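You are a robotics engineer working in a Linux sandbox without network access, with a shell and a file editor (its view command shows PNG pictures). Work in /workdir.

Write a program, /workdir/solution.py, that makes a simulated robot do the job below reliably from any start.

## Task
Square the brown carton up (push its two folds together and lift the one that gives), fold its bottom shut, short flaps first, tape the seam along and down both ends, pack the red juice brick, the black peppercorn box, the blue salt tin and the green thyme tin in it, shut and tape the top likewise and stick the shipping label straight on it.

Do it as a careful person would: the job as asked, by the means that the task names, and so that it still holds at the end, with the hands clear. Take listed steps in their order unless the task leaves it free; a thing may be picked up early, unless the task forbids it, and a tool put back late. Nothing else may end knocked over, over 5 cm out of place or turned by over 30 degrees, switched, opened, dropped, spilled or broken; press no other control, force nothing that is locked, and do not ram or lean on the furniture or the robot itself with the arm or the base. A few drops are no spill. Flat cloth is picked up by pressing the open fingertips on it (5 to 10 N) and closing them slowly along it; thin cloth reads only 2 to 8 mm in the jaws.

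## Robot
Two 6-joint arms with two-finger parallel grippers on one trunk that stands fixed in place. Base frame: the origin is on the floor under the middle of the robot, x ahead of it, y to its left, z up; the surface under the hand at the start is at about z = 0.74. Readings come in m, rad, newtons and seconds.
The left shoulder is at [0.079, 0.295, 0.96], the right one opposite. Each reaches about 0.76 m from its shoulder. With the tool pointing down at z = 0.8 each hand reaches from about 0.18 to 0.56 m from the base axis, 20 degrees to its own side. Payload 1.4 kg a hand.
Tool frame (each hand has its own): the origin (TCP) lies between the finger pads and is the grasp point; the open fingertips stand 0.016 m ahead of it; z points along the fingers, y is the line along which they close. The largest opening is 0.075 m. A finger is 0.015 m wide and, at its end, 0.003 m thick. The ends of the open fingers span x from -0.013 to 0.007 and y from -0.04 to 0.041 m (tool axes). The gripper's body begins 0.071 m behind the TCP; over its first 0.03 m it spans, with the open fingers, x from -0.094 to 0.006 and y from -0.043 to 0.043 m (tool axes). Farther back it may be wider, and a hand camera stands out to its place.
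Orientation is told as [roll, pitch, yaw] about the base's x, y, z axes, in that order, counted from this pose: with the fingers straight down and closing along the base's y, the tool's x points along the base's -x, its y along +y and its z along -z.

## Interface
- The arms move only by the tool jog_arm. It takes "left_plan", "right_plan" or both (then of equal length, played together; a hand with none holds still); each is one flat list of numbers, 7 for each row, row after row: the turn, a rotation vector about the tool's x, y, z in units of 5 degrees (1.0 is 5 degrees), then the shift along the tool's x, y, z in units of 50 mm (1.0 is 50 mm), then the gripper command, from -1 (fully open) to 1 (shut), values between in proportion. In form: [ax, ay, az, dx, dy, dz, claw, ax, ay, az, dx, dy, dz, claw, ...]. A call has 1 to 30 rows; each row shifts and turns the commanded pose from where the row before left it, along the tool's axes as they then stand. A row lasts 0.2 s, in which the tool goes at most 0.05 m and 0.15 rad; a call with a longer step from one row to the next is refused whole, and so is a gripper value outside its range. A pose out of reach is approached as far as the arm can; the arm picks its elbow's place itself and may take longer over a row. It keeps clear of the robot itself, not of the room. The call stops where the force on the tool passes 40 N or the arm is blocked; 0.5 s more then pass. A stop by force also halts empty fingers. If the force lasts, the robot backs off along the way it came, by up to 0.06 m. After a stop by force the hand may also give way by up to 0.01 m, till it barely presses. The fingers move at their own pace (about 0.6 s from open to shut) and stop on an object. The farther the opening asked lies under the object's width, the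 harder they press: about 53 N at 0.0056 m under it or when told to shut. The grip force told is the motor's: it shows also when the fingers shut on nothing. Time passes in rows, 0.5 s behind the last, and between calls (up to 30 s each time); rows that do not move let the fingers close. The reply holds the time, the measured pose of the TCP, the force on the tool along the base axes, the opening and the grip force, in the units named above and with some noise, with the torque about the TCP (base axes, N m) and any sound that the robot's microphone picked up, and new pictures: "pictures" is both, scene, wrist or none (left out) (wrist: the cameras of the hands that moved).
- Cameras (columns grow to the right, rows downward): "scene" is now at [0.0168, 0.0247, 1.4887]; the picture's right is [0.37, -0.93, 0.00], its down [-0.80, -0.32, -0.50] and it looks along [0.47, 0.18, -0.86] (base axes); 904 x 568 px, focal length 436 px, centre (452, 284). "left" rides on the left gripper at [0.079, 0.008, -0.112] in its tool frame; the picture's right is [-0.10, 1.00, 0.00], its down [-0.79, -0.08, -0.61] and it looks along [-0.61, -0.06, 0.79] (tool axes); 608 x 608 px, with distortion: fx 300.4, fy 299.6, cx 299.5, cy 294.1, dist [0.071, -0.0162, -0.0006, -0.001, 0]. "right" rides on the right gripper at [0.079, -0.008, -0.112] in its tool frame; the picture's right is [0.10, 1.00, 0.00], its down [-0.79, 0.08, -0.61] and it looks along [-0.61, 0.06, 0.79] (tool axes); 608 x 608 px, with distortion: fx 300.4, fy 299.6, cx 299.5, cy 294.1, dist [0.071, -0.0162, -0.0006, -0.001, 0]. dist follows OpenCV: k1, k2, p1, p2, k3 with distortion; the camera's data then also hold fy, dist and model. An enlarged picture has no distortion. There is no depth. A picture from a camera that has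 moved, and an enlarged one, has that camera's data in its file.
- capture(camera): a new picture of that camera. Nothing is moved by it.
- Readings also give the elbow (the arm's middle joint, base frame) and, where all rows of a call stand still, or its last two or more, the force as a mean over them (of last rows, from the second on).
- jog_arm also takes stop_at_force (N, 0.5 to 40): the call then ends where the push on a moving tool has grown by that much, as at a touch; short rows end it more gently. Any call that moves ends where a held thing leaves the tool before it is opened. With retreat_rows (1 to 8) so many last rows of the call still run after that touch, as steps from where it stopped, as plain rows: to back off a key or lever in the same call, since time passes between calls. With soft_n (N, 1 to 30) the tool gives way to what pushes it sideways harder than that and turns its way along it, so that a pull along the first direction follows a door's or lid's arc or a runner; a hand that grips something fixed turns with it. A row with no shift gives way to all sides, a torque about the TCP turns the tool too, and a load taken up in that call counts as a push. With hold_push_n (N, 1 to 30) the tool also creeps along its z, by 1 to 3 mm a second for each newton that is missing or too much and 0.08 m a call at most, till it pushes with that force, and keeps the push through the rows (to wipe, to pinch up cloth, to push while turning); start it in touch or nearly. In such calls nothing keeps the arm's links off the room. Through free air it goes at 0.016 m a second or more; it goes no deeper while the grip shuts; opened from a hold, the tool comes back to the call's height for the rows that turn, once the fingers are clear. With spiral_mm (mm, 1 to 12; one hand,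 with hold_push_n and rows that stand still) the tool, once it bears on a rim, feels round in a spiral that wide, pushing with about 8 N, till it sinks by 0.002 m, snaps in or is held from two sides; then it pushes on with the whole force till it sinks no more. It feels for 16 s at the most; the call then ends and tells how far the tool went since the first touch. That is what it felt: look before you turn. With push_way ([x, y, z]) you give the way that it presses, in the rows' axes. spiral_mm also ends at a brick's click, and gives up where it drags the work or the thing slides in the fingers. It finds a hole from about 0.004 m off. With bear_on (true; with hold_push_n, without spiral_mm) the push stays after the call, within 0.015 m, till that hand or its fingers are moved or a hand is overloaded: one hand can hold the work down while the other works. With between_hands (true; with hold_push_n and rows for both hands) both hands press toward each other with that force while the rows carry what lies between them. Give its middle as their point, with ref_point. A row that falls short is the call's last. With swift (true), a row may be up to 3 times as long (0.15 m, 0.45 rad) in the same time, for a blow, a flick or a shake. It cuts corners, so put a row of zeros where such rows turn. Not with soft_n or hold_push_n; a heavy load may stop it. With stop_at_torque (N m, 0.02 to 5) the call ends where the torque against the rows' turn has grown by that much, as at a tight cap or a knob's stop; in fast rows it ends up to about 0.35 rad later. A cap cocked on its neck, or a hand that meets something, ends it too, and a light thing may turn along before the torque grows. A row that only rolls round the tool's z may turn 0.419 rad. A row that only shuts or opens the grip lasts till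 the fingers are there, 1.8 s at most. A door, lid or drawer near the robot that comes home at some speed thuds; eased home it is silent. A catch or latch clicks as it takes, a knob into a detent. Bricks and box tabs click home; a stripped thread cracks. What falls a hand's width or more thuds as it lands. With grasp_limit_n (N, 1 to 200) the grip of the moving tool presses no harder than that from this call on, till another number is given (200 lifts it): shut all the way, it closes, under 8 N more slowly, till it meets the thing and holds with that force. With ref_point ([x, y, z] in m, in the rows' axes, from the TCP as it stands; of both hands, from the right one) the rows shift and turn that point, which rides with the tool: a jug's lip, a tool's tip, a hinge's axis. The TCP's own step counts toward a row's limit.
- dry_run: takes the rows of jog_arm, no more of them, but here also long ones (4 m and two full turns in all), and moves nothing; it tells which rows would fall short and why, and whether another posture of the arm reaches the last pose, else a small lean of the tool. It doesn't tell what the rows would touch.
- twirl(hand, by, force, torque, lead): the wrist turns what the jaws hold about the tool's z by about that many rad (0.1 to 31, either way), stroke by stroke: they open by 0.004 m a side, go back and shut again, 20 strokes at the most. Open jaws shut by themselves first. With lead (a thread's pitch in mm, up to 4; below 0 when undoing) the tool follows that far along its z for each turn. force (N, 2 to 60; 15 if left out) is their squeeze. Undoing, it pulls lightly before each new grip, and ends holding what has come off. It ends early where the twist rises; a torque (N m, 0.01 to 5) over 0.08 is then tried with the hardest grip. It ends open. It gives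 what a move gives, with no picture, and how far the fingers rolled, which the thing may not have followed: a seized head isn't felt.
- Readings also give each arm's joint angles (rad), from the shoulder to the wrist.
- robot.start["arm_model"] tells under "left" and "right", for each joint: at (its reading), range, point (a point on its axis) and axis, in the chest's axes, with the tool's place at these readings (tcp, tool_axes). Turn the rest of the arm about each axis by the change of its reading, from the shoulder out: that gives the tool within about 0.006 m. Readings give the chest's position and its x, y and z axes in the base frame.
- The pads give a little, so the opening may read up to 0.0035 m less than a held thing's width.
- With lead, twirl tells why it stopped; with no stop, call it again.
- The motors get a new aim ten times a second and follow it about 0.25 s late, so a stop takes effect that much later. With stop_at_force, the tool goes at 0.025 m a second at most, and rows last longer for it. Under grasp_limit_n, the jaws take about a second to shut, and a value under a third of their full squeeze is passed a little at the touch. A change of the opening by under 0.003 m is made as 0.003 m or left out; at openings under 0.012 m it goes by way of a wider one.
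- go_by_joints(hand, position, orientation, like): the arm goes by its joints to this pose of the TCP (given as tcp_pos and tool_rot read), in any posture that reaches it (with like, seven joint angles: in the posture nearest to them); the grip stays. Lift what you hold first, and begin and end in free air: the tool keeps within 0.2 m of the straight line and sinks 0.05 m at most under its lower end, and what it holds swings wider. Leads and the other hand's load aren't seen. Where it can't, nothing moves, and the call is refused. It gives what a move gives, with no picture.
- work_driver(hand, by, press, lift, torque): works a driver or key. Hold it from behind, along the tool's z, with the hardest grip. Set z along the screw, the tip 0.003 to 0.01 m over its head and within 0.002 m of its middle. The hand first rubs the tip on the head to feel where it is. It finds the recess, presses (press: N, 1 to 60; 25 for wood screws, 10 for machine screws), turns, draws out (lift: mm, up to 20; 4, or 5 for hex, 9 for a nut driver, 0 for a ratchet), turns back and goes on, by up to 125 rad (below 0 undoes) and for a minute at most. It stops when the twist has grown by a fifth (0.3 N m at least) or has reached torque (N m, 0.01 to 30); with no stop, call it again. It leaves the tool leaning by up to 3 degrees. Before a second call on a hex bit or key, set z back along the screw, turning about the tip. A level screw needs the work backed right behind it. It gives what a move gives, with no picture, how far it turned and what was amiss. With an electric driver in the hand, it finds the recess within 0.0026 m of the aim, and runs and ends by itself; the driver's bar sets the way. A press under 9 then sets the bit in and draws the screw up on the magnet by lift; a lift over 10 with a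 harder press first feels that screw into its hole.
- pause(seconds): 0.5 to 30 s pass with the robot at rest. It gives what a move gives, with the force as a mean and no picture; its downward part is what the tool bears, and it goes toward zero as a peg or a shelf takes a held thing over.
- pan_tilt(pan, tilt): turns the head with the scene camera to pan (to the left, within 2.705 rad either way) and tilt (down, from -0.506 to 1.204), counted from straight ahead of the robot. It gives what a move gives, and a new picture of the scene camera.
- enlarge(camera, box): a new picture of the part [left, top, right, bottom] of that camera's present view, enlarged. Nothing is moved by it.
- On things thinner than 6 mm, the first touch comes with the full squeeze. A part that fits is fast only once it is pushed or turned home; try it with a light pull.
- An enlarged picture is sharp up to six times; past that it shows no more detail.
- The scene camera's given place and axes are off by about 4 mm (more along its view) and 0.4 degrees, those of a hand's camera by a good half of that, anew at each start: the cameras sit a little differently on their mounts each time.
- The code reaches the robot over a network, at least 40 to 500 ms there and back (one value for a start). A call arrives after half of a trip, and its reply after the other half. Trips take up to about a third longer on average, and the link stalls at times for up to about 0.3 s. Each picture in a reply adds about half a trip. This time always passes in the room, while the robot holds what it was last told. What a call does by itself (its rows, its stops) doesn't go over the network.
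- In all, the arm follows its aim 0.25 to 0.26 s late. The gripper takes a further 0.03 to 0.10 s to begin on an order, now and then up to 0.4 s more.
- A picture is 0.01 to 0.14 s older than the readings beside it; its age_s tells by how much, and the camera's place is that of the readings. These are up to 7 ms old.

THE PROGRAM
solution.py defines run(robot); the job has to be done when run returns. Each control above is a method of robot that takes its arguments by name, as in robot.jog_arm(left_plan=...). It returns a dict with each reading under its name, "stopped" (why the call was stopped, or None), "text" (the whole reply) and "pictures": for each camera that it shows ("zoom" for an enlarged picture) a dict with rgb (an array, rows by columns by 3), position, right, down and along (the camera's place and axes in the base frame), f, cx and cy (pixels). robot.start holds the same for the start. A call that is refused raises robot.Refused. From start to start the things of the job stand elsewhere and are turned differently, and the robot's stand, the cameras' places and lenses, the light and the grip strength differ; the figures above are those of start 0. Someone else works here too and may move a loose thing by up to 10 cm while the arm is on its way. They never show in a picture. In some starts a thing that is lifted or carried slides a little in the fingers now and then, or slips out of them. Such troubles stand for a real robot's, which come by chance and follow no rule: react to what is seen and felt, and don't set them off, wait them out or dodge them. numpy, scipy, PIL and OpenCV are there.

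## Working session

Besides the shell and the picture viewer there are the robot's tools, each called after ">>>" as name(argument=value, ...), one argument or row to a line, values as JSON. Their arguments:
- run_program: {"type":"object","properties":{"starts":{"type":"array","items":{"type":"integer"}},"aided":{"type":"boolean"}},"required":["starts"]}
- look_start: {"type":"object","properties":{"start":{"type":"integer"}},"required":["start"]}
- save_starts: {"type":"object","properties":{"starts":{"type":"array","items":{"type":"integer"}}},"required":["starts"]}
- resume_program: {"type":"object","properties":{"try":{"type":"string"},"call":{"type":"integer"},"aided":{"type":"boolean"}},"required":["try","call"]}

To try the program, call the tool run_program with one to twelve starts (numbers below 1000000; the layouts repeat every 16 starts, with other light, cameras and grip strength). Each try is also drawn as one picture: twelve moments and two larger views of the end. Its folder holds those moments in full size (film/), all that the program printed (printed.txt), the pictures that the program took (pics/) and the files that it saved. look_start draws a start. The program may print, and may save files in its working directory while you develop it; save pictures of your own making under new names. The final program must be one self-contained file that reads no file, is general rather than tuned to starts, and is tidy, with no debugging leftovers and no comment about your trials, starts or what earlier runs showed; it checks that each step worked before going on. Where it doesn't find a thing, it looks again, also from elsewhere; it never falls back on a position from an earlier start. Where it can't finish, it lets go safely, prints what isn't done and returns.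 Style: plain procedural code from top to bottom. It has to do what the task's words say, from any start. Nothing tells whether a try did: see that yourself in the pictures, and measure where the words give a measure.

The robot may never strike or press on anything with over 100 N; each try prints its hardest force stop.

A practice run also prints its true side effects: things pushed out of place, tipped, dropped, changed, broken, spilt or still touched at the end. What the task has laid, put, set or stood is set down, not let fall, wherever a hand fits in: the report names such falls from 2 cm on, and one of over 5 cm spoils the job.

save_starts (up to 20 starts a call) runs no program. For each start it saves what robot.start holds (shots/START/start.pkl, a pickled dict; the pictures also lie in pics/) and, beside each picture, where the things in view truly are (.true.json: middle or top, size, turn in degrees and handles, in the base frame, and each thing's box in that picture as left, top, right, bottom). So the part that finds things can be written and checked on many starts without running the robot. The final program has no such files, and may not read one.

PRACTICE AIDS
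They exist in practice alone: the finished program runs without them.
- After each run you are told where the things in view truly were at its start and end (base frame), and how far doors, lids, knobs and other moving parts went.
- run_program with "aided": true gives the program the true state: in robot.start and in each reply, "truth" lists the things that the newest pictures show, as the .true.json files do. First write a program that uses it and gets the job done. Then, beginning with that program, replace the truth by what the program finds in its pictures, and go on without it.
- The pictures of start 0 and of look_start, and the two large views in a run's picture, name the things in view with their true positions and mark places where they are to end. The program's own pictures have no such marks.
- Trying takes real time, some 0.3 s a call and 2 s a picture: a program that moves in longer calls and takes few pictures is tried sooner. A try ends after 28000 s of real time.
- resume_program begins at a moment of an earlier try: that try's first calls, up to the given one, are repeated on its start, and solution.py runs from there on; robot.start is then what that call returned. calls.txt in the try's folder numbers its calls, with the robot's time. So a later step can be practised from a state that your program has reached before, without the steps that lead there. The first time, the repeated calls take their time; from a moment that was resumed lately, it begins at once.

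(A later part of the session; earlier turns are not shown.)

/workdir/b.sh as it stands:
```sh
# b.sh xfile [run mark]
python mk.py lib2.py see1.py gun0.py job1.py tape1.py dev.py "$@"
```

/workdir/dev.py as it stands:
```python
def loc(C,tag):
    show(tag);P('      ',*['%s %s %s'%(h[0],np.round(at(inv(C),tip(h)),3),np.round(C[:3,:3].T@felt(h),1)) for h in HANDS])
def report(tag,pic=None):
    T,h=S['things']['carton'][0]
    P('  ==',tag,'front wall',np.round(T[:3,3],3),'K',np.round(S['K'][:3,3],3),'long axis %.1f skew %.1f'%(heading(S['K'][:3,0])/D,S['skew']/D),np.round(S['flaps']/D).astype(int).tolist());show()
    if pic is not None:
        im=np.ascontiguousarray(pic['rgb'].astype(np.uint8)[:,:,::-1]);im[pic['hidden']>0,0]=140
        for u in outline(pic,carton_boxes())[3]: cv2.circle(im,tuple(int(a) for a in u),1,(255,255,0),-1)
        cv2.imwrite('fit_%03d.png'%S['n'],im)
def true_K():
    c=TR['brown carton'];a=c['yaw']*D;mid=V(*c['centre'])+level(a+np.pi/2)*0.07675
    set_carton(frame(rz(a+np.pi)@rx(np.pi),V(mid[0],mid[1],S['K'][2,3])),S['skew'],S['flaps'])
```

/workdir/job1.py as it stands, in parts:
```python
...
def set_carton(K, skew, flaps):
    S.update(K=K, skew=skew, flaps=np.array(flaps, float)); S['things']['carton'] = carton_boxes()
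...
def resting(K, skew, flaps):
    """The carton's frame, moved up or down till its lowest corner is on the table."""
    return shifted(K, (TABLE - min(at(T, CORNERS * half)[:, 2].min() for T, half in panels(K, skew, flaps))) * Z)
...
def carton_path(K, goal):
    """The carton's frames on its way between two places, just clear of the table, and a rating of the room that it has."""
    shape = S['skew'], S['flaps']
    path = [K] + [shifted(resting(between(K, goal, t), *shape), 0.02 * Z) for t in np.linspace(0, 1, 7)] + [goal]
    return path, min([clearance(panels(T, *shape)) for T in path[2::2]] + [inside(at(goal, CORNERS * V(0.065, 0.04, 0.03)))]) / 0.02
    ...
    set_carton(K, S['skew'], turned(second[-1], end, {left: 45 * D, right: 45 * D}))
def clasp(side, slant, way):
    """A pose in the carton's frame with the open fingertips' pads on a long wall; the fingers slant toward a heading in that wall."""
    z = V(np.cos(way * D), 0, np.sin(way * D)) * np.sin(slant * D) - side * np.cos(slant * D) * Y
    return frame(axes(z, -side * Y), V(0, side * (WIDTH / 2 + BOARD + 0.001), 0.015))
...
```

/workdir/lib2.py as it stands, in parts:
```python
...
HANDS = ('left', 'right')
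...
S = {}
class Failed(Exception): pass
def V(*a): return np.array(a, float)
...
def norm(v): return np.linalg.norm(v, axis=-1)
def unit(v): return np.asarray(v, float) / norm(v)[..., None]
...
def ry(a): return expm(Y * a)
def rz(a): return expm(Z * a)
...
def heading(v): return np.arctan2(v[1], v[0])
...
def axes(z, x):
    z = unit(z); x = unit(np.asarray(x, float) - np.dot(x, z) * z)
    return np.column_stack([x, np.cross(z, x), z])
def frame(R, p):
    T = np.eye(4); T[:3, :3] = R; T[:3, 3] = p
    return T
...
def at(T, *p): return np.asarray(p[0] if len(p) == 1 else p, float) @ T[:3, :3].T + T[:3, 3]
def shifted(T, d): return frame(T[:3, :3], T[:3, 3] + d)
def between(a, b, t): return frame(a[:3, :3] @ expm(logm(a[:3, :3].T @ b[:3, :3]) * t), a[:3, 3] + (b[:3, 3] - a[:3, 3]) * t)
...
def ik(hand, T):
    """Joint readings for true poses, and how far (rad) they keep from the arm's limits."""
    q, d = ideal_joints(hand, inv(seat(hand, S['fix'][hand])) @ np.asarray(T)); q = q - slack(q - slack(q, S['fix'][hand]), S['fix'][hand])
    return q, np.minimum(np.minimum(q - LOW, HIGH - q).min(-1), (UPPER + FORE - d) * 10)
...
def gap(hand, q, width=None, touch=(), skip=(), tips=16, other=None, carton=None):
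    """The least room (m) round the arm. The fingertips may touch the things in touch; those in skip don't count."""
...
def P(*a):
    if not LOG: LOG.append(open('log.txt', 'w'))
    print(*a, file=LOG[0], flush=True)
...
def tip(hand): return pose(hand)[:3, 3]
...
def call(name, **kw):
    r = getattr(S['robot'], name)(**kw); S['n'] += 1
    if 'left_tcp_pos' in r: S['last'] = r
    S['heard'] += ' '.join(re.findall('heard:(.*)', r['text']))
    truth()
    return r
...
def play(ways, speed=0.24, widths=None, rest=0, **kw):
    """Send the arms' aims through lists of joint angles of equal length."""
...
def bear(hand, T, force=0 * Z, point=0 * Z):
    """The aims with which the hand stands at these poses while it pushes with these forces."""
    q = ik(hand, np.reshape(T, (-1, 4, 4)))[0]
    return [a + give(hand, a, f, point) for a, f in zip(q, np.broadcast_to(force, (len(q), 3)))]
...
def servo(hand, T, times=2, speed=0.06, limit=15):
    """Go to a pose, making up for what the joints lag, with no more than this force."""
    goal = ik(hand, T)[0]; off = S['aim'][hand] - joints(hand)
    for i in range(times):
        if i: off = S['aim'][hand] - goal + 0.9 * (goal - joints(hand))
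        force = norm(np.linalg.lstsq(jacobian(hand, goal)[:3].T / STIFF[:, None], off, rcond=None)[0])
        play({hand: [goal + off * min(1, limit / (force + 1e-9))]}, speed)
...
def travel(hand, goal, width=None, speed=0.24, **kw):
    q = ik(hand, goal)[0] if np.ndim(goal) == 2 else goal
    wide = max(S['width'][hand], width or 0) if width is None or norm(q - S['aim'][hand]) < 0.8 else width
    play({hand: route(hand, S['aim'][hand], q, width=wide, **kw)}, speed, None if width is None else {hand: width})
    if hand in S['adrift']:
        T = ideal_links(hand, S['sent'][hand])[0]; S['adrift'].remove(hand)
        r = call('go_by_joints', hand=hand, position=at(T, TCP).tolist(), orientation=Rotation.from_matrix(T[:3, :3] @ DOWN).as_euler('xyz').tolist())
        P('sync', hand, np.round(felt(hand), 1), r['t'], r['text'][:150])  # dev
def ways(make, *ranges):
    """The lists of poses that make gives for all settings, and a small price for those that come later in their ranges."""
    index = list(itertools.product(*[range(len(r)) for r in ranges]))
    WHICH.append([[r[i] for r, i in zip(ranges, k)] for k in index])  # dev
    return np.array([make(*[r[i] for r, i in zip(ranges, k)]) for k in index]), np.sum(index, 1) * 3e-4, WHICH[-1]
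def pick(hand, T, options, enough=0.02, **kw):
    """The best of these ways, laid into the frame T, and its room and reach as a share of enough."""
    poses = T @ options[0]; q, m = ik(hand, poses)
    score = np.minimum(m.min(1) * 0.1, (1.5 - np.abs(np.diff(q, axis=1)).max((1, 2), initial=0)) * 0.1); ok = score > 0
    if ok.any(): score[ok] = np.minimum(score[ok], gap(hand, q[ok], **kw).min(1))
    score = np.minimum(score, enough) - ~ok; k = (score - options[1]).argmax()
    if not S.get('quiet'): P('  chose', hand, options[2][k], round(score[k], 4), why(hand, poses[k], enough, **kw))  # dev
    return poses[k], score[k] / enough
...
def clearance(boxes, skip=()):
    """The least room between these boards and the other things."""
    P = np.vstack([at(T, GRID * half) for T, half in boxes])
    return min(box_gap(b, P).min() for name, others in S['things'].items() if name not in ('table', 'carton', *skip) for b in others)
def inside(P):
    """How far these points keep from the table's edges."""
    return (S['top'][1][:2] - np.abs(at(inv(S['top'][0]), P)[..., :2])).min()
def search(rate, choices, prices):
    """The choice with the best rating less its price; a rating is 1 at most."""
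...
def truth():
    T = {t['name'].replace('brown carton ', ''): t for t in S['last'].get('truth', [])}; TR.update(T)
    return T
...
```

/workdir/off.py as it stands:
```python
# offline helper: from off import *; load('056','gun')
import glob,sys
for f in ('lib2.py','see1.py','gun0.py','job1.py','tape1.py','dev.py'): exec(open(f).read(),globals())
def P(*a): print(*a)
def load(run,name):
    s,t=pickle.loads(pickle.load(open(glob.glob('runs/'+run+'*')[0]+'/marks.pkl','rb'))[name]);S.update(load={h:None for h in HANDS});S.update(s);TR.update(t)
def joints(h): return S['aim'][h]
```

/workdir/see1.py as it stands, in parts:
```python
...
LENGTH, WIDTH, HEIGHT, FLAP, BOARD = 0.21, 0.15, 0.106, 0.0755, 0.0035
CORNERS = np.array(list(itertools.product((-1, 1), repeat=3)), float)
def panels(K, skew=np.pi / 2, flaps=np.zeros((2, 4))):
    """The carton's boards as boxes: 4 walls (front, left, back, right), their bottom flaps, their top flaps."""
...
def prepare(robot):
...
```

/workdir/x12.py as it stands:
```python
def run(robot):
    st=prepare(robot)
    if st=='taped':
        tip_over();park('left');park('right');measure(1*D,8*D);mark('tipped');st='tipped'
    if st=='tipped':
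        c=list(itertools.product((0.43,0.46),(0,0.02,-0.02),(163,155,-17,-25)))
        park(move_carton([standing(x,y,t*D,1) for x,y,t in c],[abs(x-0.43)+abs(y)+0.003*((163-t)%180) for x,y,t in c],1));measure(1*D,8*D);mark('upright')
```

```bash
cd /workdir && cat runs/070*/log.txt | cut -c1-260 | grep '^#' | sed -n 20,45p; ls runs/070*/ runs/070*/film; cat runs/070*/printed.txt | head
```

```text
#323 t=505.8 l p=[0.4152 0.1149 0.8502] F=[-0.  -1.2 -0.5] o=0.0448
#324 t=506.7 r p=[ 0.4204 -0.1162  0.8483] F=[-0.1  0.4 -0.4] o=0.0448
#325 t=507.9 l p=[0.4158 0.0947 0.8552] F=[-0.  -1.  -1.1] o=0.0448
#326 t=508.8 l p=[0.4203 0.0946 0.8572] F=[-0.1 -0.4 -1.1] o=0.0448
#327 t=509.9 r p=[ 0.4261 -0.0983  0.8554] F=[-0.2  0.5 -1.1] o=0.0448
#328 t=510.8 r p=[ 0.4254 -0.0985  0.8528] F=[0.8 1.  0.3] o=0.0448
#329 t=512.3 l p=[0.4189 0.0784 0.8608] F=[ 1.2 -6.2 -0.5] o=0.0448 | r p=[ 0.4226 -0.081   0.8583] F=[ 1.   6.2 -0.4] o=0.0448
#330 t=513.2 l p=[0.4181 0.0786 0.8607] F=[ 0.  -5.9 -1.6] o=0.0448 | r p=[ 0.4223 -0.0806  0.8585] F=[ 0.8  7.7 -0.8] o=0.0448
#331 t=514.2 l p=[0.4177 0.0783 0.8607] F=[ 0.2 -8.8 -1.5] o=0.0448 | r p=[ 0.4217 -0.0799  0.8586] F=[ 0.3 10.1 -1.3] o=0.0448
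#332 t=515.5 l p=[0.4145 0.0788 0.8717] F=[ 0.4 -8.8 -1. ] o=0.0448 | r p=[ 0.4206 -0.0792  0.8678] F=[-0.1  8.7 -0.2] o=0.0448
#333 t=516.4 l p=[0.4137 0.0784 0.8759] F=[-0.5 -8.1 -1.6] o=0.0448 | r p=[ 0.4203 -0.0791  0.8726] F=[-0.3  8.5 -0. ] o=0.0448
#334 t=517.3 l p=[0.4117 0.0786 0.8782] F=[-0.1 -8.2 -0.7] o=0.0448 | r p=[ 0.4183 -0.0794  0.8747] F=[-0.4  8.5  0.1] o=0.0448
#335 t=518.4 l p=[0.4111 0.0787 0.8815] F=[-0.4 -7.8 -0.6] o=0.0448 | r p=[ 0.418  -0.0795  0.8793] F=[-0.9  8.1 -0.4] o=0.0448
#336 t=519.3 l p=[0.411  0.0787 0.8861] F=[ 0.1 -8.   0.3] o=0.0448 | r p=[ 0.4173 -0.0796  0.8829] F=[-0.2  8.4  0.6] o=0.0448
#337 t=520.2 l p=[0.4105 0.0788 0.8917] F=[-0.1 -8.   0.2] o=0.0448 | r p=[ 0.4163 -0.0796  0.8895] F=[-0.   8.7  0.8] o=0.0448
#338 t=522.1 l p=[0.4185 0.0817 0.8587] F=[ 0.5 -2.1 -1.1] o=0.0448 | r p=[ 0.4244 -0.0819  0.8574] F=[ 0.4  2.  -1.3] o=0.0448
#339 t=523.2 l p=[0.4165 0.1187 0.8478] F=[-1.5  1.6  0. ] o=0.0448 | r p=[ 0.4218 -0.1179  0.8465] F=[-1.  -1.9  0.3] o=0.0448
#340 t=524.1 l p=[0.413  0.1157 0.85  ] F=[ 0.2 -0.9 -0.3] o=0.0448
#341 t=525.1 r p=[ 0.4217 -0.1159  0.8479] F=[0.6 0.7 0.6] o=0.0448
#342 t=526.2 l p=[0.4134 0.0967 0.8553] F=[ 0.4 -1.2 -1. ] o=0.0448
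#343 t=527.2 l p=[0.4135 0.0961 0.8533] F=[ 0.4 -0.9 -0.6] o=0.0448
#344 t=528.3 r p=[ 0.419  -0.0974  0.8548] F=[-0.   0.7 -0.9] o=0.0448
#345 t=529.2 r p=[ 0.4184 -0.0974  0.8535] F=[ 0.6  1.3 -0.3] o=0.0448
#346 t=530.6 l p=[0.4115 0.0799 0.8583] F=[ 1.7 -7.1 -0.3] o=0.0448 | r p=[ 0.416  -0.0797  0.8584] F=[ 0.9  6.3 -0.9] o=0.0448
#347 t=531.5 l p=[0.4123 0.0797 0.8582] F=[ 1.  -7.6 -1.4] o=0.0448 | r p=[ 0.4167 -0.0792  0.858 ] F=[ 0.9  7.4 -0.9] o=0.0448
#348 t=532.5 l p=[0.4127 0.0792 0.8582] F=[  1.2 -10.3  -1.1] o=0.0448 | r p=[ 0.417  -0.0788  0.8584] F=[ 0.6 10.  -1.5] o=0.0448
runs/070_start6/:
calls.txt
film
film.png
log.txt
pics
printed.txt
solution.py

runs/070_start6/film:
00_476s.png
01_476s.png
02_503s.png
03_503s.png
04_503s.png
05_503s.png
06_529s.png
07_529s.png
08_529s.png
09_529s.png
10_542s.png
11_542s.png
```

```bash
cd /workdir && cat > x14.py <<'EOF'
def run(robot):
    st=prepare(robot);K0=S['K']
    for trial,(wl,wr,slant,width,sense,top) in enumerate([(140,150,25,0.045,1,24),(160,170,25,0.045,1,0),(140,150,25,0.045,-1,24),(140,150,17,0.045,1,30),(140,150,22,0.0,1,30)]):
        S['K']=K0;true_K();K=S['K'];ahead=np.sign(K[0,0]);sd=np.sign(K[1,1])
        Q=frame(rz(2*D-heading(ahead*K[:3,0]))@K[:3,:3],V(0.42,0,K[2,3]))
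        C={'left':clasp(sd,slant,wl),'right':clasp(-sd,slant,wr)}
        def G(a,lift): return shifted(resting(Q@frame(ry(-ahead*a*D),0*Z),S['skew'],S['flaps']),lift*Z)
        def hold(T,tag,force=9,speed=0.05):
            l,r=T@C['left'],T@C['right']
            F = force * unit((l - r)[:3, 3]); play({'left': bear('left', l, -F), 'right': bear('right', r, F)}, speed);tell(tag)
        def tell(tag):
            T=truth();c=lambda n:np.round(T[n]['centre'],3) if n in T else None;r=S['last']
            a,b=c('left bottom flap'),c('right bottom flap')
            P('>',tag,r['t'],c('brown carton'),c('back wall'),'tilt',None if a is None or b is None else round(np.arcsin(unit(a-b)[2])/D),'ft',r['left_ft_force'],r['right_ft_force'],r['left_opening'],r['left_finger_force'],r['right_opening'],r['right_finger_force'],np.round(tip('left')[1:],4),np.round(tip('right')[1:],4),re.findall('heard.*',r['text']))
        P('> trial',trial,wl,wr,slant,width,sense)
        for h,s in (('left',sd),('right',-sd)):
            T=frame((Q@C[h])[:3,:3],at(K,C[h][:3,3]+s*0.035*Y));travel(h,T,width);servo(h,frame(T[:3,:3],at(K,C[h][:3,3]+s*0.017*Y)))
        l,r=[frame((Q@C[h])[:3,:3],at(K,C[h][:3,3])) for h in HANDS];F=5*unit((l-r)[:3,3]);play({'left': bear('left', l, -F), 'right': bear('right', r, F)}, 0.03)
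        hold(Q,'sq',6);hold(Q,'sq');hold(G(0,0.02),'lift')
        a=0
        for a in range(6,top+1,3): hold(G(sense*a,0.02),'rot %d'%a)
        if trial==0:
            call('pause',seconds=8);tell('paused');hold(G(a,0.005),'down');hold(G(a,0.04),'up')
        if trial==1: hold(G(0,0.05),'up')
        hold(G(sense*a/2,0.01),'back');hold(Q,'back');hold(Q,'off',0)
        play({h:bear(h,shifted(Q@C[h],s*0.04*Y)) for h,s in (('left',1),('right',-1))})
EOF
sh b.sh x14.py 062 taped
```

```text
runs/062_start6 call 303
```

>>> resume_program(
  try="062_start6",
  call=303,
  aided=true,
)

```text
start 6: the program ran to its end; ended at 615 s after 106 calls; force stops 0; side effects: none; picture: runs/071_start6/film.png
truly, at the start (base frame, m): brown carton middle [0.505, 0.1, 0.742], turned -90.0 degrees; red juice brick middle [0.398, 0.269, 0.758], turned 2.0 degrees; brown carton inside top [0.458, 0.1, 0.818], turned -90.0 degrees; black peppercorn box middle [0.41, 0.37, 0.755], turned 0.0 degrees; blue salt tin middle [0.594, 0.443, 0.76], turned -133.0 degrees; green thyme tin middle [0.488, 0.39, 0.759], turned -179.0 degrees; shipping label middle [0.65, 0.3, 0.815], turned -90.0 degrees; brown carton back bottom flap middle [0.414, -0.05, 0.751], turned to 0.0 degrees (shut 90.0, open 0.0); brown carton front bottom flap middle [0.414, 0.1, 0.742], turned to 0.0 degrees (shut 90.0, open 0.0); brown carton left bottom flap middle [0.418, 0.13, 0.748], turned to 0.0 degrees (shut 90.0, open 0.0); brown carton right bottom flap middle [0.418, -0.08, 0.744], turned to -0.0 degrees (shut 90.0, open 0.0); brown carton back wall middle [0.505, -0.05, 0.751], turned to 178.0 degrees (shut 90.0, open 0.0); brown carton left wall middle [0.505,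 0.13, 0.748], turned to 2.0 degrees (shut 90.0, open 0.0); brown carton back top flap middle [0.596, -0.05, 0.751], turned to 0.0 degrees (shut 90.0, open 0.0); brown carton left top flap middle [0.592, 0.13, 0.748], turned to 0.0 degrees (shut 90.0, open 0.0); brown carton front top flap middle [0.596, 0.1, 0.742], turned to 0.0 degrees (shut 90.0, open 0.0)
truly, at the end (base frame, m): brown carton middle [0.411, -0.078, 0.869], turned 2.0 degrees; red juice brick middle [0.398, 0.269, 0.758], turned 2.0 degrees; brown carton inside top [0.409, -0.002, 0.916], turned 2.0 degrees; black peppercorn box middle [0.41, 0.37, 0.755], turned 0.0 degrees; blue salt tin middle [0.594, 0.443, 0.76], turned -133.0 degrees; green thyme tin middle [0.488, 0.39, 0.759], turned -179.0 degrees; shipping label middle [0.65, 0.3, 0.815], turned -90.0 degrees; brown carton back wall middle [0.414, 0.075, 0.869], turned to 92.6 degrees (shut 90.0, open 0.0); brown carton front top flap middle [0.411, -0.078, 0.778], turned to -0.0 degrees (shut 90.0, open 0.0); brown carton back top flap middle [0.414, 0.075, 0.778], turned to 0.2 degrees (shut 90.0, open 0.0); brown carton front bottom flap middle [0.41, -0.04, 0.922], turned to 90.0 degrees (shut 90.0, open 0.0); brown carton back bottom flap middle [0.415, 0.037, 0.922], turned to 90.0 degrees (shut 90.0, open 0.0); brown carton left bottom flap middle [0.344, -0.005, 0.918], turned to 89.7 degrees (shut 90.0, open 0.0); brown carton right bottom flap middle [0.481, 0.002, 0.918], turned to 89.7 degrees (shut 90.0, open 0.0); brown carton left wall middle [0.306, -0.004, 0.869], turned to 87.4 degrees (shut 90.0, open 0.0); brown carton right wall middle [0.519, 0.001, 0.869], turned to 87.4 degrees (shut 90.0, open 0.0)
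truly, parts that move: brown carton back bottom flap turns from 90 (shut) to 0 (open) degrees: 0 at the start, 0 to 90.3 on the way, 90 at the end; brown carton front bottom flap turns from 90 (shut) to 0 (open) degrees: 0 at the start, 0 to 90.3 on the way, 90 at the end; brown carton left bottom flap turns from 90 (shut) to 0 (open) degrees: 0 at the start, 0 to 90 on the way, 89.7 at the end; brown carton right bottom flap turns from 90 (shut) to 0 (open) degrees: -0 at the start, -0 to 90 on the way, 89.7 at the end; brown carton back wall turns from 90 (shut) to 0 (open) degrees: 178 at the start, 92.6 to 178 on the way, 92.6 at the end; brown carton left wall turns from 90 (shut) to 0 (open) degrees: 2 at the start, 2 to 87.4 on the way, 87.4 at the end; brown carton back top flap turns from 90 (shut) to 0 (open) degrees: 0 at the start, -0.2 to 0.4 on the way, 0.2 at the end; brown carton left top flap turns from 90 (shut) to 0 (open) degrees: 0 at the start, 0 to 0 on the way, 0 at the end
```

```bash
cd /workdir && grep -E '^(>|!!|UNR)' $(ls -d runs/*/ | tail -1)log.txt | sed 's/  */ /g; s/0\././g' | cut -c1-200
```

```text
> trial 0 140 150 25 .045 1
> sq 492.1 [ .424 -.079 .869] [.428 .074 .869] tilt 0 ft [2.3, 4.3, -2.5] [-3.0, -5.7, .8] .0448 .0 .0448 .4 [.0781 .8516] [-.081 .8553] []
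> sq 493.0 [ .424 -.079 .869] [.426 .075 .869] tilt 0 ft [3.2, 7.5, -3.8] [-1.6, -8.8, 1.4] .0448 .0 .0448 .1 [.0778 .8519] [-.08 .8556] []
> lift 494.3 [ .426 -.079 .882] [.424 .075 .886] tilt 1 ft [.9, 8.1, -4.3] [2.9, -8.1, -7.0] .0448 .1 .0448 .1 [.0781 .8686] [-.0797 .8687] []
> rot 6 495.4 [ .424 -.078 .889] [.425 .075 .89 ] tilt 6 ft [-2.3, 7.5, -3.2] [2.7, -8.4, -4.9] .0448 .0 .0448 .1 [.0784 .8783] [-.0797 .8766] []
> rot 9 496.4 [ .422 -.079 .893] [.423 .075 .893] tilt 10 ft [-5.0, 7.2, 1.2] [1.9, -8.8, -6.7] .0448 .0 .0448 .0 [.0784 .8837] [-.0798 .8803] []
> rot 12 497.3 [ .42 -.079 .895] [.422 .075 .894] tilt 14 ft [-1.6, 7.1, -1.5] [.0, -7.8, -5.1] .0448 .0 .0448 .0 [.0783 .8873] [-.0798 .8829] []
> rot 15 498.2 [ .409 -.079 .869] [.411 .075 .869] tilt 0 ft [-.2, 6.7, -4.0] [-.6, -6.8, -3.7] .0448 .1 .0448 .0 [.0784 .89 ] [-.08 .8909] []
> rot 18 499.1 [ .409 -.079 .869] [.411 .075 .869] tilt 0 ft [-.9, 6.8, -3.6] [-.3, -7.8, -4.2] .0448 .2 .0448 .1 [.0783 .8934] [-.0797 .8927] []
> rot 21 50.1 [ .409 -.079 .869] [.411 .075 .869] tilt 0 ft [-2.5, 7.8, -3.1] [-1.0, -6.8, -6.2] .0448 .0 .0448 .0 [.0783 .8952] [-.0799 .8955] []
> rot 24 501.0 [ .409 -.079 .869] [.411 .075 .869] tilt 0 ft [-1.4, 6.7, -3.0] [-.8, -7.1, -3.2] .0448 .0 .0448 .0 [.0784 .898 ] [-.0799 .8967] []
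> paused 509.7 [ .409 -.079 .869] [.411 .075 .869] tilt 0 ft [-.4, 7.8, -3.1] [.0, -7.6, -3.3] .0448 .1 .0448 .0 [.0783 .8988] [-.08 .8973] []
> down 51.8 [ .409 -.079 .869] [.411 .075 .869] tilt 0 ft [-3.7, 8.5, 2.7] [-.4, -9.4, 4.1] .0448 .1 .0448 .0 [.0787 .8915] [-.0795 .8931] []
> up 512.5 [ .409 -.079 .869] [.411 .075 .869] tilt 0 ft [-1.4, 7.4, -3.4] [2.4, -8.7, -4.1] .0448 .0 .0448 .2 [.0787 .9183] [-.0796 .9173] []
> back 514.2 [ .41 -.079 .869] [.407 .075 .869] tilt 0 ft [-4.2, 1.2, 7.3] [-2.5, -1.8, 7.2] .0448 .0 .0444 .1 [.0784 .9024] [-.0796 .8996] []
> back 515.8 [ .41 -.08 .869] [.407 .074 .869] tilt 0 ft [-.6, 11.2, 1.9] [-1.9, -12.5, 12.2] .044 .0 .044 .1 [.0779 .8994] [-.0806 .8923] []
> off 517.1 [ .41 -.078 .869] [.407 .075 .869] tilt 0 ft [-1.2, 1.6, 2.5] [-2.5, -2.0, 3.9] .0448 .1 .0448 .1 [.0815 .8618] [-.0818 .8598] []
> trial 1 160 170 25 .045 1
> sq 528.1 [ .427 -.078 .874] [.429 .076 .874] tilt -2 ft [-4.5, 6.5, 1.7] [-3.0, -7.5, 2.3] .0448 .0 .0448 .2 [.0794 .8588] [-.08 .844] []
> sq 529.1 [ .426 -.078 .872] [.43 .076 .872] tilt -1 ft [-2.2, 8.9, 3.3] [-2.8, -9.3, 1.9] .0448 .1 .0448 .3 [.0788 .8568] [-.0794 .842 ] []
> lift 53.4 [ .428 -.078 .889] [.433 .075 .888] tilt -2 ft [3.2, 6.1, -5.0] [2.8, -7.0, -9.3] .0448 .1 .0448 .6 [.0789 .8731] [-.0796 .8598] []
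> up 531.9 [ .428 -.078 .921] [.433 .076 .92 ] tilt -3 ft [2.0, 6.3, -5.2] [3.1, -8.8, -8.9] .0448 .1 .0451 .3 [.0794 .9053] [-.0792 .8921] []
> back 533.7 [ .425 -.078 .884] [.43 .076 .882] tilt -1 ft [-1.4, 7.8, 3.6] [-2.2, -8.6, 1.8] .0448 .0 .0451 .8 [.0791 .8671] [-.0795 .8541] []
> back 534.8 [ .427 -.078 .872] [.43 .076 .871] tilt 0 ft [-1.6, 9.8, 5.7] [-2.0, -8.9, 3.2] .0448 .1 .0451 1.0 [.0789 .8567] [-.0792 .8424] []
> off 536.1 [ .428 -.078 .871] [.432 .076 .87 ] tilt 0 ft [-.5, 1.5, 2.3] [-1.3, -1.2, 2.5] .0448 .1 .0448 .5 [.0804 .8547] [-.0815 .841 ] []
> trial 2 140 150 25 .045 -1
> sq 546.8 [ .429 -.078 .869] [.429 .076 .869] tilt 0 ft [2.4, 4.7, -2.5] [.8, -6.5, 2.5] .0448 .1 .0448 .1 [.079 .8589] [-.08 .8591] []
> sq 547.8 [ .428 -.078 .869] [.429 .076 .869] tilt 0 ft [1.1, 6.0, -3.2] [-1.3, -9.5, 1.5] .0448 .2 .0448 .0 [.079 .859] [-.0789 .8594] []
> lift 549.1 [ .426 -.078 .877] [.425 .076 .88 ] tilt 1 ft [2.0, 7.7, -4.1] [3.8, -8.5, -6.5] .0448 .5 .0448 .3 [.0788 .8697] [-.0792 .8679] []
> rot 6 55.3 [ .425 -.078 .887] [.424 .076 .89 ] tilt -4 ft [2.2, 8.3, -4.0] [2.7, -8.6, -1.9] .0448 .4 .0448 .0 [.0786 .8798] [-.0792 .8773] []
> rot 9 551.4 [ .427 -.078 .893] [.423 .076 .897] tilt -7 ft [-.3, 7.2, .1] [4.6, -7.2, -6.7] .0448 .0 .0448 .2 [.0786 .8854] [-.0791 .8833] []
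> rot 12 552.3 [ .427 -.078 .898] [.424 .075 .902] tilt -10 ft [.9, 9.1, -.8] [2.4, -8.6, -2.2] .0448 .0 .0448 .1 [.0786 .89 ] [-.0792 .8883] []
> rot 15 553.3 [ .428 -.078 .901] [.423 .076 .906] tilt -13 ft [.8, 8.9, -1.5] [2.1, -9.1, -3.9] .0448 .3 .0448 .1 [.0785 .8937] [-.0791 .8916] []
> rot 18 554.2 [ .428 -.078 .907] [.425 .076 .911] tilt -17 ft [1.8, 1.1, 1.3] [-.7, -8.8, 1.6] .0448 .3 .0448 .2 [.0784 .8987] [-.0791 .8972] []
> rot 21 555.1 [ .429 -.078 .914] [.426 .076 .918] tilt -20 ft [-.5, 9.5, 2.2] [-.1, -8.7, 2.8] .0448 .3 .0448 .1 [.0787 .9047] [-.0788 .9041] []
> rot 24 556.0 [ .428 -.078 .915] [.426 .076 .919] tilt -23 ft [1.5, 9.3, 3.0] [1.7, -9.0, -3.3] .0448 .1 .0448 .2 [.0789 .906 ] [-.0789 .9052] []
> back 557.6 [ .426 -.078 .894] [.424 .076 .897] tilt -13 ft [-3.1, 7.9, 1.1] [-3.2, -9.4, 5.0] .0448 .4 .0448 .1 [.0789 .8848] [-.079 .8836] []
> back 559.1 [ .427 -.078 .869] [.428 .076 .869] tilt 0 ft [-3.3, 8.1, .7] [-2.6, -1.0, 4.1] .0448 .0 .0448 .1 [.0793 .8588] [-.079 .8592] []
> off 56.4 [ .427 -.078 .869] [.428 .076 .869] tilt 0 ft [-1.3, 1.3, 2.2] [-.4, -2.2, 4.1] .0448 .0 .0448 .1 [.0806 .8585] [-.0807 .859 ] []
> trial 3 140 150 17 .045 1
> sq 57.7 [ .428 -.078 .869] [.428 .076 .869] tilt 0 ft [.6, 3.4, .4] [3.3, -5.6, .8] .0448 .4 .0448 .1 [.0787 .8579] [-.0793 .8572] []
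> sq 571.6 [ .427 -.078 .869] [.428 .076 .869] tilt 0 ft [-.3, 6.5, .0] [.3, -8.1, 3.1] .0448 .1 .0448 .0 [.0783 .8573] [-.0788 .8569] []
> lift 573.0 [ .424 -.078 .879] [.426 .076 .88 ] tilt 1 ft [2.8, 5.6, -5.2] [1.8, -7.1, -5.5] .0448 .1 .0448 .1 [.0782 .8687] [-.0783 .8679] []
> rot 6 574.1 [ .424 -.078 .889] [.426 .076 .889] tilt 6 ft [1.4, 7.4, -4.4] [3.0, -7.0, -4.8] .0448 .3 .0448 .8 [.0783 .879 ] [-.0788 .8787] []
> rot 9 575.0 [ .424 -.078 .893] [.425 .076 .894] tilt 10 ft [.8, 6.0, -4.2] [3.7, -7.7, -2.8] .0448 .6 .0448 .2 [.0785 .8843] [-.0785 .8827] []
> rot 12 575.9 [ .423 -.078 .895] [.423 .076 .896] tilt 13 ft [1.0, 7.1, -5.2] [1.2, -6.2, -6.7] .0448 .2 .0448 .6 [.0781 .8873] [-.0785 .8849] []
> rot 15 576.9 [ .421 -.078 .898] [.421 .076 .899] tilt 16 ft [-4.4, 6.3, -.7] [-.7, -6.6, -3.5] .0448 .7 .0448 .4 [.0785 .8904] [-.0787 .8873] []
> rot 18 577.8 [ .421 -.078 .901] [.422 .076 .901] tilt 19 ft [2.8, 1.0, -4.1] [-3.5, -7.2, -1.1] .0448 .6 .0448 .1 [.0784 .8935] [-.0787 .8914] []
> rot 21 579.0 [ .421 -.078 .902] [.42 .076 .904] tilt 22 ft [-1.4, 6.1, -4.1] [-2.0, -5.0, -6.8] .0448 .7 .0448 .0 [.0784 .8973] [-.0783 .8926] []
> rot 24 579.9 [ .421 -.078 .905] [.42 .076 .906] tilt 24 ft [-1.7, 6.6, -3.9] [-.1, -6.5, -5.8] .0448 .5 .0448 .5 [.0782 .8994] [-.0785 .8956] []
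> rot 27 581.0 [ .421 -.078 .906] [.42 .076 .908] tilt 28 ft [3.9, 1.0, -5.5] [-.2, -7.8, -4.0] .0448 .7 .0448 .3 [.0783 .9026] [-.0785 .8974] []
> rot 30 582.2 [ .421 -.078 .908] [.42 .076 .909] tilt 31 ft [2.0, 8.7, -3.5] [.4, -7.6, -1.8] .0448 .2 .0448 .5 [.0782 .9047] [-.0788 .8989] []
> back 583.9 [ .425 -.078 .899] [.423 .076 .903] tilt 16 ft [-1.2, 8.8, 2.0] [.7, -8.5, 1.3] .0448 .5 .0448 .4 [.0779 .8948] [-.0784 .8878] []
> back 585.6 [ .424 -.078 .869] [.422 .076 .872] tilt 0 ft [-3.0, 8.4, 4.9] [-3.2, -1.2, 4.8] .0448 .0 .0448 .0 [.0776 .8599] [-.0787 .8569] []
> off 586.8 [ .424 -.078 .869] [.423 .076 .871] tilt 0 ft [-3.0, 1.5, 3.1] [-2.5, -1.7, 4.1] .0448 .9 .0448 .1 [.08 .8583] [-.0807 .8568] []
> trial 4 140 150 22 .0 1
> sq 597.5 [ .429 -.077 .869] [.428 .077 .869] tilt 0 ft [-1.1, 5.8, 2.6] [2.0, -6.1, 2.1] .0 41.8 .0 4.3 [.0797 .8574] [-.0787 .8558] []
> sq 598.5 [ .428 -.077 .869] [.428 .077 .869] tilt 0 ft [-.4, 8.3, 2.1] [.8, -9.2, .4] .0 41.8 .0 4.9 [.0793 .8578] [-.0783 .8557] []
> lift 599.8 [ .428 -.077 .88 ] [.429 .077 .881] tilt 1 ft [3.3, 8.5, -6.5] [3.9, -8.2, -4.3] .0 41.2 .0 4.7 [.0791 .8705] [-.0782 .8673] []
> rot 6 601.0 [ .428 -.077 .889] [.426 .077 .886] tilt 8 ft [-1.5, 6.5, -6.5] [2.5, -6.4, -7.1] .0 41.9 .0 4.8 [.0794 .877 ] [-.0781 .8777] []
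> rot 9 602.1 [ .427 -.077 .893] [.425 .077 .89 ] tilt 12 ft [-1.5, 5.7, -4.9] [-.1, -6.1, -5.6] .0 41.2 .0 4.5 [.0794 .8826] [-.0783 .8812] []
> rot 12 603.0 [ .425 -.077 .896] [.427 .076 .89 ] tilt 14 ft [-1.6, 5.1, -3.7] [.0, -6.8, -5.0] .0 41.3 .0 4.9 [.0796 .8864] [-.0787 .8849] []
> rot 15 603.9 [ .424 -.078 .897] [.427 .076 .894] tilt 18 ft [-.6, 7.3, -3.8] [-1.1, -6.0, -5.8] .0 41.1 .0 4.7 [.0792 .8914] [-.079 .8872] []
> rot 18 604.8 [ .424 -.078 .901] [.427 .076 .896] tilt 21 ft [-1.1, 7.0, -4.5] [-.6, -6.9, -8.2] .0 41.3 .0 4.7 [.0791 .8938] [-.0787 .8907] []
> rot 21 605.8 [ .411 -.078 .869] [.412 .076 .869] tilt 0 ft [2.5, 6.7, -1.7] [3.0, -6.4, -4.8] .0 41.6 .0 4.3 [.0794 .8971] [-.0786 .8949] []
> rot 24 606.7 [ .411 -.078 .869] [.414 .076 .869] tilt 0 ft [-3.0, 6.4, -2.8] [1.6, -7.8, -3.5] .0 41.4 .0 4.2 [.0793 .8982] [-.0783 .899 ] []
> rot 27 607.8 [ .411 -.078 .869] [.414 .076 .869] tilt 0 ft [4.2, 1.1, -4.8] [.0, -7.3, -3.2] .0 41.5 .0 41.0 [.0792 .902 ] [-.0784 .8994] []
> rot 30 608.8 [ .411 -.078 .869] [.414 .076 .869] tilt 0 ft [4.2, 8.7, -4.1] [-.5, -6.2, -3.2] .0 41.8 .0 4.2 [.0792 .9031] [-.0786 .9015] []
> back 61.6 [ .411 -.078 .869] [.413 .076 .869] tilt 0 ft [-2.5, 8.1, 3.1] [3.1, -9.5, 3.6] .0 41.3 .0 4.4 [.0795 .8927] [-.0775 .905 ] []
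> back 612.5 [ .411 -.078 .869] [.413 .075 .869] tilt 0 ft [-.8, 1.7, 9.2] [.3, -1.3, 7.0] .0 41.5 .0 4.6 [.0783 .888 ] [-.0785 .8878] []
> off 613.6 [ .411 -.078 .869] [.414 .075 .869] tilt 0 ft [-2.2, .3, 4.0] [-3.1, -1.0, 4.7] .0 41.7 .0 4.5 [.0809 .8618] [-.0811 .8608] []
```

```bash
cd /workdir && cat > t1.py <<'EOF'
from off import *
load('062','taped');S['quiet']=True
K=S['K'];ahead=np.sign(K[0,0])
for sense in (1,-1):
  for x in (0.38,0.42,0.46,0.5):
    square = frame(rz(2*D - heading(ahead * K[:3, 0])) @ K[:3, :3], V(x, 0, K[2, 3]))
    path, room = carton_path(square, resting(square @ frame(ry(-sense*ahead * 90 * D), 0 * Z), S['skew'], S['flaps']))
    for hand, side in zip(HANDS, np.sign(K[1, 1]) * V(1, -1)):
        out=[]
        for s0,s1 in ((10,10),(14,14),(17,17),(10,17),(17,10),(-12,-12),(-17,-17)):
            best=(-9,)
            for way in range(0,360,10):
                W=np.array([G@clasp(side,s,way) for G,s in zip(path,np.linspace(s0,s1,len(path)))])
                q,m=ik(hand,W);jump=np.abs(np.diff(q,axis=0)).max()
                sc=min(m.min(),1-jump)
                if sc>0: sc=min(sc,gap(hand,q,0.045,skip=['arm','carton']).min()*10)
                best=max(best,(round(sc,2),way,round(jump,2)))
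            out.append('%d/%d:%.2f@%d j%.1f'%(s0,s1,*best))
        print(sense,x,hand[0],'%.1f'%room,' '.join(out))
EOF
python t1.py
```

```text
1 0.38 l 0.9 10/10:-0.24@180 j0.2 14/14:-0.12@170 j0.3 17/17:-0.05@160 j0.3 10/17:-0.05@170 j0.3 17/10:-0.23@180 j0.3 -12/-12:-0.17@0 j0.3 -17/-17:-0.05@340 j0.3
1 0.38 r 0.9 10/10:0.06@150 j0.3 14/14:0.09@120 j0.4 17/17:0.10@150 j0.4 10/17:0.10@150 j0.3 17/10:0.06@150 j0.4 -12/-12:0.07@330 j0.3 -17/-17:0.10@330 j0.4
1 0.42 l 2.9 10/10:-0.12@190 j0.2 14/14:-0.04@180 j0.3 17/17:0.01@170 j0.3 10/17:0.01@180 j0.2 17/10:-0.17@100 j0.4 -12/-12:-0.10@0 j0.2 -17/-17:0.01@350 j0.3
1 0.42 r 2.9 10/10:0.03@170 j0.3 14/14:0.05@160 j0.3 17/17:0.12@160 j0.4 10/17:0.03@170 j0.3 17/10:0.01@170 j0.3 -12/-12:0.04@350 j0.3 -17/-17:0.12@340 j0.4
1 0.46 l 3.1 10/10:-0.08@200 j0.2 14/14:-0.01@180 j0.3 17/17:0.06@180 j0.3 10/17:0.04@180 j0.2 17/10:-0.09@190 j0.3 -12/-12:-0.02@10 j0.2 -17/-17:0.06@0 j0.3
1 0.46 r 3.1 10/10:-0.02@170 j0.3 14/14:-0.00@180 j0.3 17/17:-0.02@170 j0.3 10/17:-0.02@170 j0.3 17/10:-0.00@170 j0.3 -12/-12:-0.01@300 j0.4 -17/-17:-0.02@350 j0.3
1 0.5 l 2.4 10/10:-0.00@200 j0.2 14/14:0.06@190 j0.2 17/17:0.09@180 j0.3 10/17:0.10@190 j0.2 17/10:-0.06@190 j0.3 -12/-12:0.01@20 j0.2 -17/-17:0.09@0 j0.3
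1 0.5 r 2.4 10/10:-0.13@200 j0.3 14/14:-0.03@190 j0.3 17/17:-0.07@190 j0.3 10/17:-0.07@190 j0.3 17/10:-0.07@190 j0.3 -12/-12:-0.01@10 j0.3 -17/-17:-0.07@10 j0.3
-1 0.38 l 0.9 10/10:-0.20@100 j0.2 14/14:-0.10@80 j0.3 17/17:-0.01@40 j0.4 10/17:-0.21@90 j0.3 17/10:-0.03@80 j0.3 -12/-12:-0.12@270 j0.3 -17/-17:-0.01@220 j0.4
-1 0.38 r 0.9 10/10:0.07@70 j0.3 14/14:0.11@70 j0.4 17/17:0.10@70 j0.4 10/17:0.07@70 j0.4 17/10:0.10@70 j0.3 -12/-12:0.09@250 j0.3 -17/-17:0.10@250 j0.4
-1 0.42 l 2.9 10/10:-0.10@100 j0.2 14/14:-0.02@90 j0.3 17/17:0.03@80 j0.3 10/17:-0.12@10 j0.4 17/10:0.03@90 j0.3 -12/-12:-0.08@270 j0.3 -17/-17:0.03@260 j0.3
-1 0.42 r 2.9 10/10:-0.03@80 j0.3 14/14:-0.01@80 j0.3 17/17:0.01@80 j0.4 10/17:0.01@80 j0.4 17/10:-0.00@30 j0.4 -12/-12:-0.03@260 j0.3 -17/-17:0.01@260 j0.4
-1 0.46 l 2.5 10/10:-0.04@110 j0.2 14/14:0.01@100 j0.3 17/17:0.08@90 j0.3 10/17:-0.07@100 j0.3 17/10:0.08@100 j0.2 -12/-12:-0.01@280 j0.2 -17/-17:0.08@270 j0.3
-1 0.46 r 2.5 10/10:-0.02@30 j0.4 14/14:-0.10@70 j0.3 17/17:-0.09@90 j0.3 10/17:-0.05@30 j0.4 17/10:-0.07@100 j0.3 -12/-12:-0.08@210 j0.4 -17/-17:-0.09@270 j0.3
-1 0.5 l 2.4 10/10:0.01@110 j0.2 14/14:0.07@100 j0.3 17/17:0.11@100 j0.3 10/17:-0.03@110 j0.3 17/10:0.11@110 j0.2 -12/-12:0.06@290 j0.2 -17/-17:0.11@280 j0.3
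-1 0.5 r 2.4 10/10:-0.08@110 j0.3 14/14:-0.12@90 j0.3 17/17:-0.01@100 j0.3 10/17:-0.01@100 j0.3 17/10:-0.08@110 j0.3 -12/-12:-0.06@220 j0.4 -17/-17:-0.01@280 j0.3
```

```bash
cd /workdir && python - <<'EOF'
s=open('job1.py').read()
i=s.index('def clasp(')
s=s[:i]+'''def clasp(side, way):
    """A pose in the carton's frame with the pads' front corners on a long wall; the fingers slant toward a heading in that wall."""
    z = V(np.cos(way * D), 0, np.sin(way * D)) * np.sin(14 * D) - side * np.cos(14 * D) * Y
    return frame(axes(z, -side * Y), V(0, side * (WIDTH / 2 + BOARD + 0.001), 0.012))
def tipping_ways(x, y, turn, most):
    """The carton's way to this place and over its far end, and each hand's best clasp; the hands turn by most, and then it swivels between them."""
    K = S['K']; ahead = np.sign(K[0, 0]); shape = S['skew'], S['flaps']
    tilted = lambda a: resting(frame(rz(turn) @ ry(a * D) @ rz(-heading(ahead * K[:3, 0])) @ K[:3, :3], V(x, y, 1)), *shape)
    edge = V(ahead * LENGTH / 2, 0, HEIGHT / 2 + FLAP); angles = np.linspace(0, most, 5)
    down = [shifted(tilted(a), (at(tilted(most), edge) - at(tilted(a), edge)) * V(1, 1, 0) - 0.005 * Z) for a in np.linspace(most, 90, 4)]
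    path = [tilted(0)] + [shifted(tilted(a), 0.02 * Z) for a in angles] + down
    yield tilted(90) + (down[-1] - tilted(90)) * V(1, 1, 0, 0)[:, None], min([clearance(panels(T, *shape)) for T in path[::3]] + [inside(at(path[-1], CORNERS * V(0.1, 0.07, 0.05)))]) / 0.02
    for hand, side in zip(HANDS, np.sign(K[1, 1]) * V(1, -1)):
        def way(heading):
            T = clasp(side, heading); back = shifted(T, side * 0.035 * Y); W = [frame((R @ T)[:3, :3], at(G, T[:3, 3])) for G, R in zip(path, path[:6] + [path[5]] * 4)]
            return [frame(W[0][:3, :3], at(K, p[:3, 3])) for p in (back, T)] + W + [shifted(W[-1], side * 0.035 * path[-1][:3, 1])]
        yield pick(hand, np.eye(4), ways(way, range(0, 360, 10)), 0.01, width=0, skip=['arm', 'carton'])
def tip_over():
    """Take the carton between both hands by its long walls, and lay it on its far end."""
    places = list(itertools.product((0.39, 0.36, 0.42, 0.45), (0, 0.02, -0.02), V(0, 3, -3, 6, -6) * D, (70, 62)))
    spot, rating = search(lambda p: (r for _, r in tipping_ways(*p)), places, [norm(V(x - 0.39, y)) + abs(t) / 2 + (70 - a) / 200 for x, y, t, a in places])
    goal, L, R = [p for p, _ in tipping_ways(*spot)]; P('tip', spot, rating)
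    def hold(k, force, speed=0.08):
        F = force * unit((L[k] - R[k])[:3, 3]); play({'left': bear('left', L[k], -F), 'right': bear('right', R[k], F)}, speed)
        loc(np.eye(4), k)  # dev
    travel('left', L[0], 0); travel('right', R[0], 0)
    for hand, W in zip(HANDS, (L, R)): servo(hand, between(W[0], W[1], 0.5))
    hold(1, 5, 0.03); hold(2, 6, 0.04); hold(2, 8)
    if abs(norm(tip('left') - tip('right')) - WIDTH - 2 * BOARD) > 0.015: raise Failed('the carton is not between the hands')
    for k in range(3, len(L) - 1): hold(k, 8 if k < 8 else 6)
    hold(-2, 0, 0.03); play({'left': bear('left', L[-1]), 'right': bear('right', R[-1])}, 0.06)
    set_carton(goal, S['skew'], S['flaps'])
'''
open('job1.py','w').write(s)
EOF
cat > t1.py <<'EOF'
from off import *
import time
load('062','taped')
for x in (0.36,0.39,0.42,0.45):
  for t in (-3,0,3):
    for most in (70,62):
        S['quiet']=True;print(x,t,most,[round(r,2) for _,r in tipping_ways(x,0,t*D,most)])
EOF
python t1.py; sh b.sh x12.py 062 taped
```

```text
0.36 -3 70 [np.float64(1.0), np.float64(0.6), np.float64(-101.86)]
0.36 -3 62 [np.float64(2.02), np.float64(0.77), np.float64(-101.48)]
0.36 0 70 [np.float64(1.18), np.float64(0.34), np.float64(0.35)]
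0.36 0 62 [np.float64(2.2), np.float64(0.32), np.float64(0.53)]
0.36 3 70 [np.float64(1.0), np.float64(-101.51), np.float64(0.18)]
0.36 3 62 [np.float64(2.03), np.float64(-101.09), np.float64(0.08)]
0.39 -3 70 [np.float64(2.5), np.float64(0.81), np.float64(-101.04)]
0.39 -3 62 [np.float64(3.52), np.float64(1.0), np.float64(-100.59)]
0.39 0 70 [np.float64(2.68), np.float64(0.61), np.float64(0.28)]
0.39 0 62 [np.float64(3.7), np.float64(0.64), np.float64(-0.22)]
0.39 3 70 [np.float64(2.5), np.float64(-100.7), np.float64(-0.22)]
0.39 3 62 [np.float64(3.53), np.float64(-100.31), np.float64(-1.41)]
0.42 -3 70 [np.float64(3.57), np.float64(1.0), np.float64(-100.73)]
0.42 -3 62 [np.float64(2.88), np.float64(1.0), np.float64(-100.49)]
0.42 0 70 [np.float64(3.6), np.float64(0.77), np.float64(-1.05)]
0.42 0 62 [np.float64(2.96), np.float64(1.0), np.float64(-1.86)]
0.42 3 70 [np.float64(3.66), np.float64(-100.46), np.float64(-1.9)]
0.42 3 62 [np.float64(3.09), np.float64(-100.02), np.float64(-1.86)]
0.45 -3 70 [np.float64(2.55), np.float64(1.0), np.float64(-100.49)]
0.45 -3 62 [np.float64(2.05), np.float64(0.91), np.float64(-100.49)]
0.45 0 70 [np.float64(2.65), np.float64(1.0), np.float64(-2.08)]
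0.45 0 62 [np.float64(2.29), np.float64(1.0), np.float64(-2.12)]
0.45 3 70 [np.float64(2.79), np.float64(0.27), np.float64(-2.08)]
0.45 3 62 [np.float64(2.58), np.float64(0.35), np.float64(-2.12)]
runs/062_start6 call 303
```

```bash
cd /workdir && cat > t1.py <<'EOF'
from off import *
load('062','taped');S['quiet']=False
print(S['fix']['left'][:6]/D,S['fix']['right'][:6]/D)
for x,t in ((0.39,0),(0.39,3),(0.39,-3),(0.45,0)):
    (g,_),(L,a),(R,b)=tipping_ways(x,0,t*D,62)
    print(np.round(ik('left',L)[0][[0,2,7,8,11,12]]/D).astype(int).tolist());print(np.round(ik('right',R)[0][[0,2,7,8,11,12]]/D).astype(int).tolist())
EOF
python t1.py
```

```text
[-0.1154  0.5136 -0.0585 -2.991   0.4075  1.8571] [ 0.6979  1.1712 -0.3146  1.1271 -2.3845  1.0585]
  chose left [150] 0.0064 {'reach': ((0.06), 7, [-0.1, 0.5, 2.2, 0.1, -1.3, -2.0]), 'red juice brick': ((0.007), 12)}
  chose right [140] -0.0022 {'reach': ((0.08), 8, [0.1, 0.6, 2.2, 0.1, 1.4, 2.0]), 'gun': ((-0.002), 12)}
[[-1, 53, 116, -48, -75, -94], [-5, 49, 132, -67, -71, -100], [-6, 31, 126, 6, -76, -114], [-6, 36, 126, 1, -76, -114], [-5, 52, 107, 8, -76, -111], [1, 54, 99, 33, -76, -90]]
[[-2, 43, 139, -52, 79, 88], [5, 47, 136, -67, 74, 102], [5, 30, 128, 10, 79, 113], [5, 35, 128, 4, 79, 113], [4, 50, 109, 12, 79, 110], [-1, 54, 100, 39, 79, 87]]
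  chose left [170] -1.0031 {'reach': ((-0.03), 2, [-0.1, 0.9, 2.4, -1.6, -1.2, -1.7]), 'red juice brick': ((0.0), 12)}
  chose right [140] -0.0141 {'gun': ((-0.014), 12)}
[[-2, 56, 119, -75, -72, -94], [-6, 54, 135, -90, -68, -95], [-6, 30, 137, -28, -72, -119], [-6, 36, 137, -34, -72, -119], [-4, 50, 118, -26, -73, -116], [1, 49, 115, -7, -76, -100]]
[[-2, 42, 135, -37, 81, 78], [5, 46, 133, -57, 77, 96], [5, 34, 119, 28, 80, 99], [5, 38, 120, 23, 80, 99], [4, 54, 100, 29, 80, 98], [-1, 59, 91, 53, 78, 77]]
  chose left [130] 0.01 {}
  chose right [160] -1.0059 {'reach': ((-0.06), 8, [0.1, 0.6, 2.4, -0.6, 1.3, 2.1]), 'gun': ((-0.007), 12)}
[[-1, 51, 108, -11, -77, -86], [-5, 46, 126, -36, -75, -98], [-5, 39, 111, 46, -77, -102], [-5, 43, 111, 41, -77, -102], [-5, 59, 89, 49, -77, -100], [0, 64, 81, 70, -75, -82]]
[[-2, 50, 143, -88, 76, 93], [5, 52, 140, -91, 70, 98], [5, 27, 140, -27, 75, 121], [5, 33, 140, -33, 75, 121], [4, 48, 122, -25, 76, 117], [-2, 47, 117, -2, 79, 98]]
  chose left [170] 0.01 {}
  chose right [150] -0.0212 {'gun': ((-0.021), 12)}
[[-1, 57, 117, -71, -75, -92], [-5, 57, 117, -73, -72, -94], [-5, 39, 114, -4, -74, -108], [-5, 43, 114, -9, -74, -108], [-4, 59, 93, -1, -75, -106], [0, 60, 87, 19, -77, -90]]
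[[-2, 46, 140, -67, 79, 89], [4, 52, 122, -64, 74, 98], [4, 38, 113, 11, 79, 109], [4, 42, 114, 6, 79, 109], [3, 58, 92, 14, 79, 106], [-1, 61, 84, 38, 79, 87]]
```

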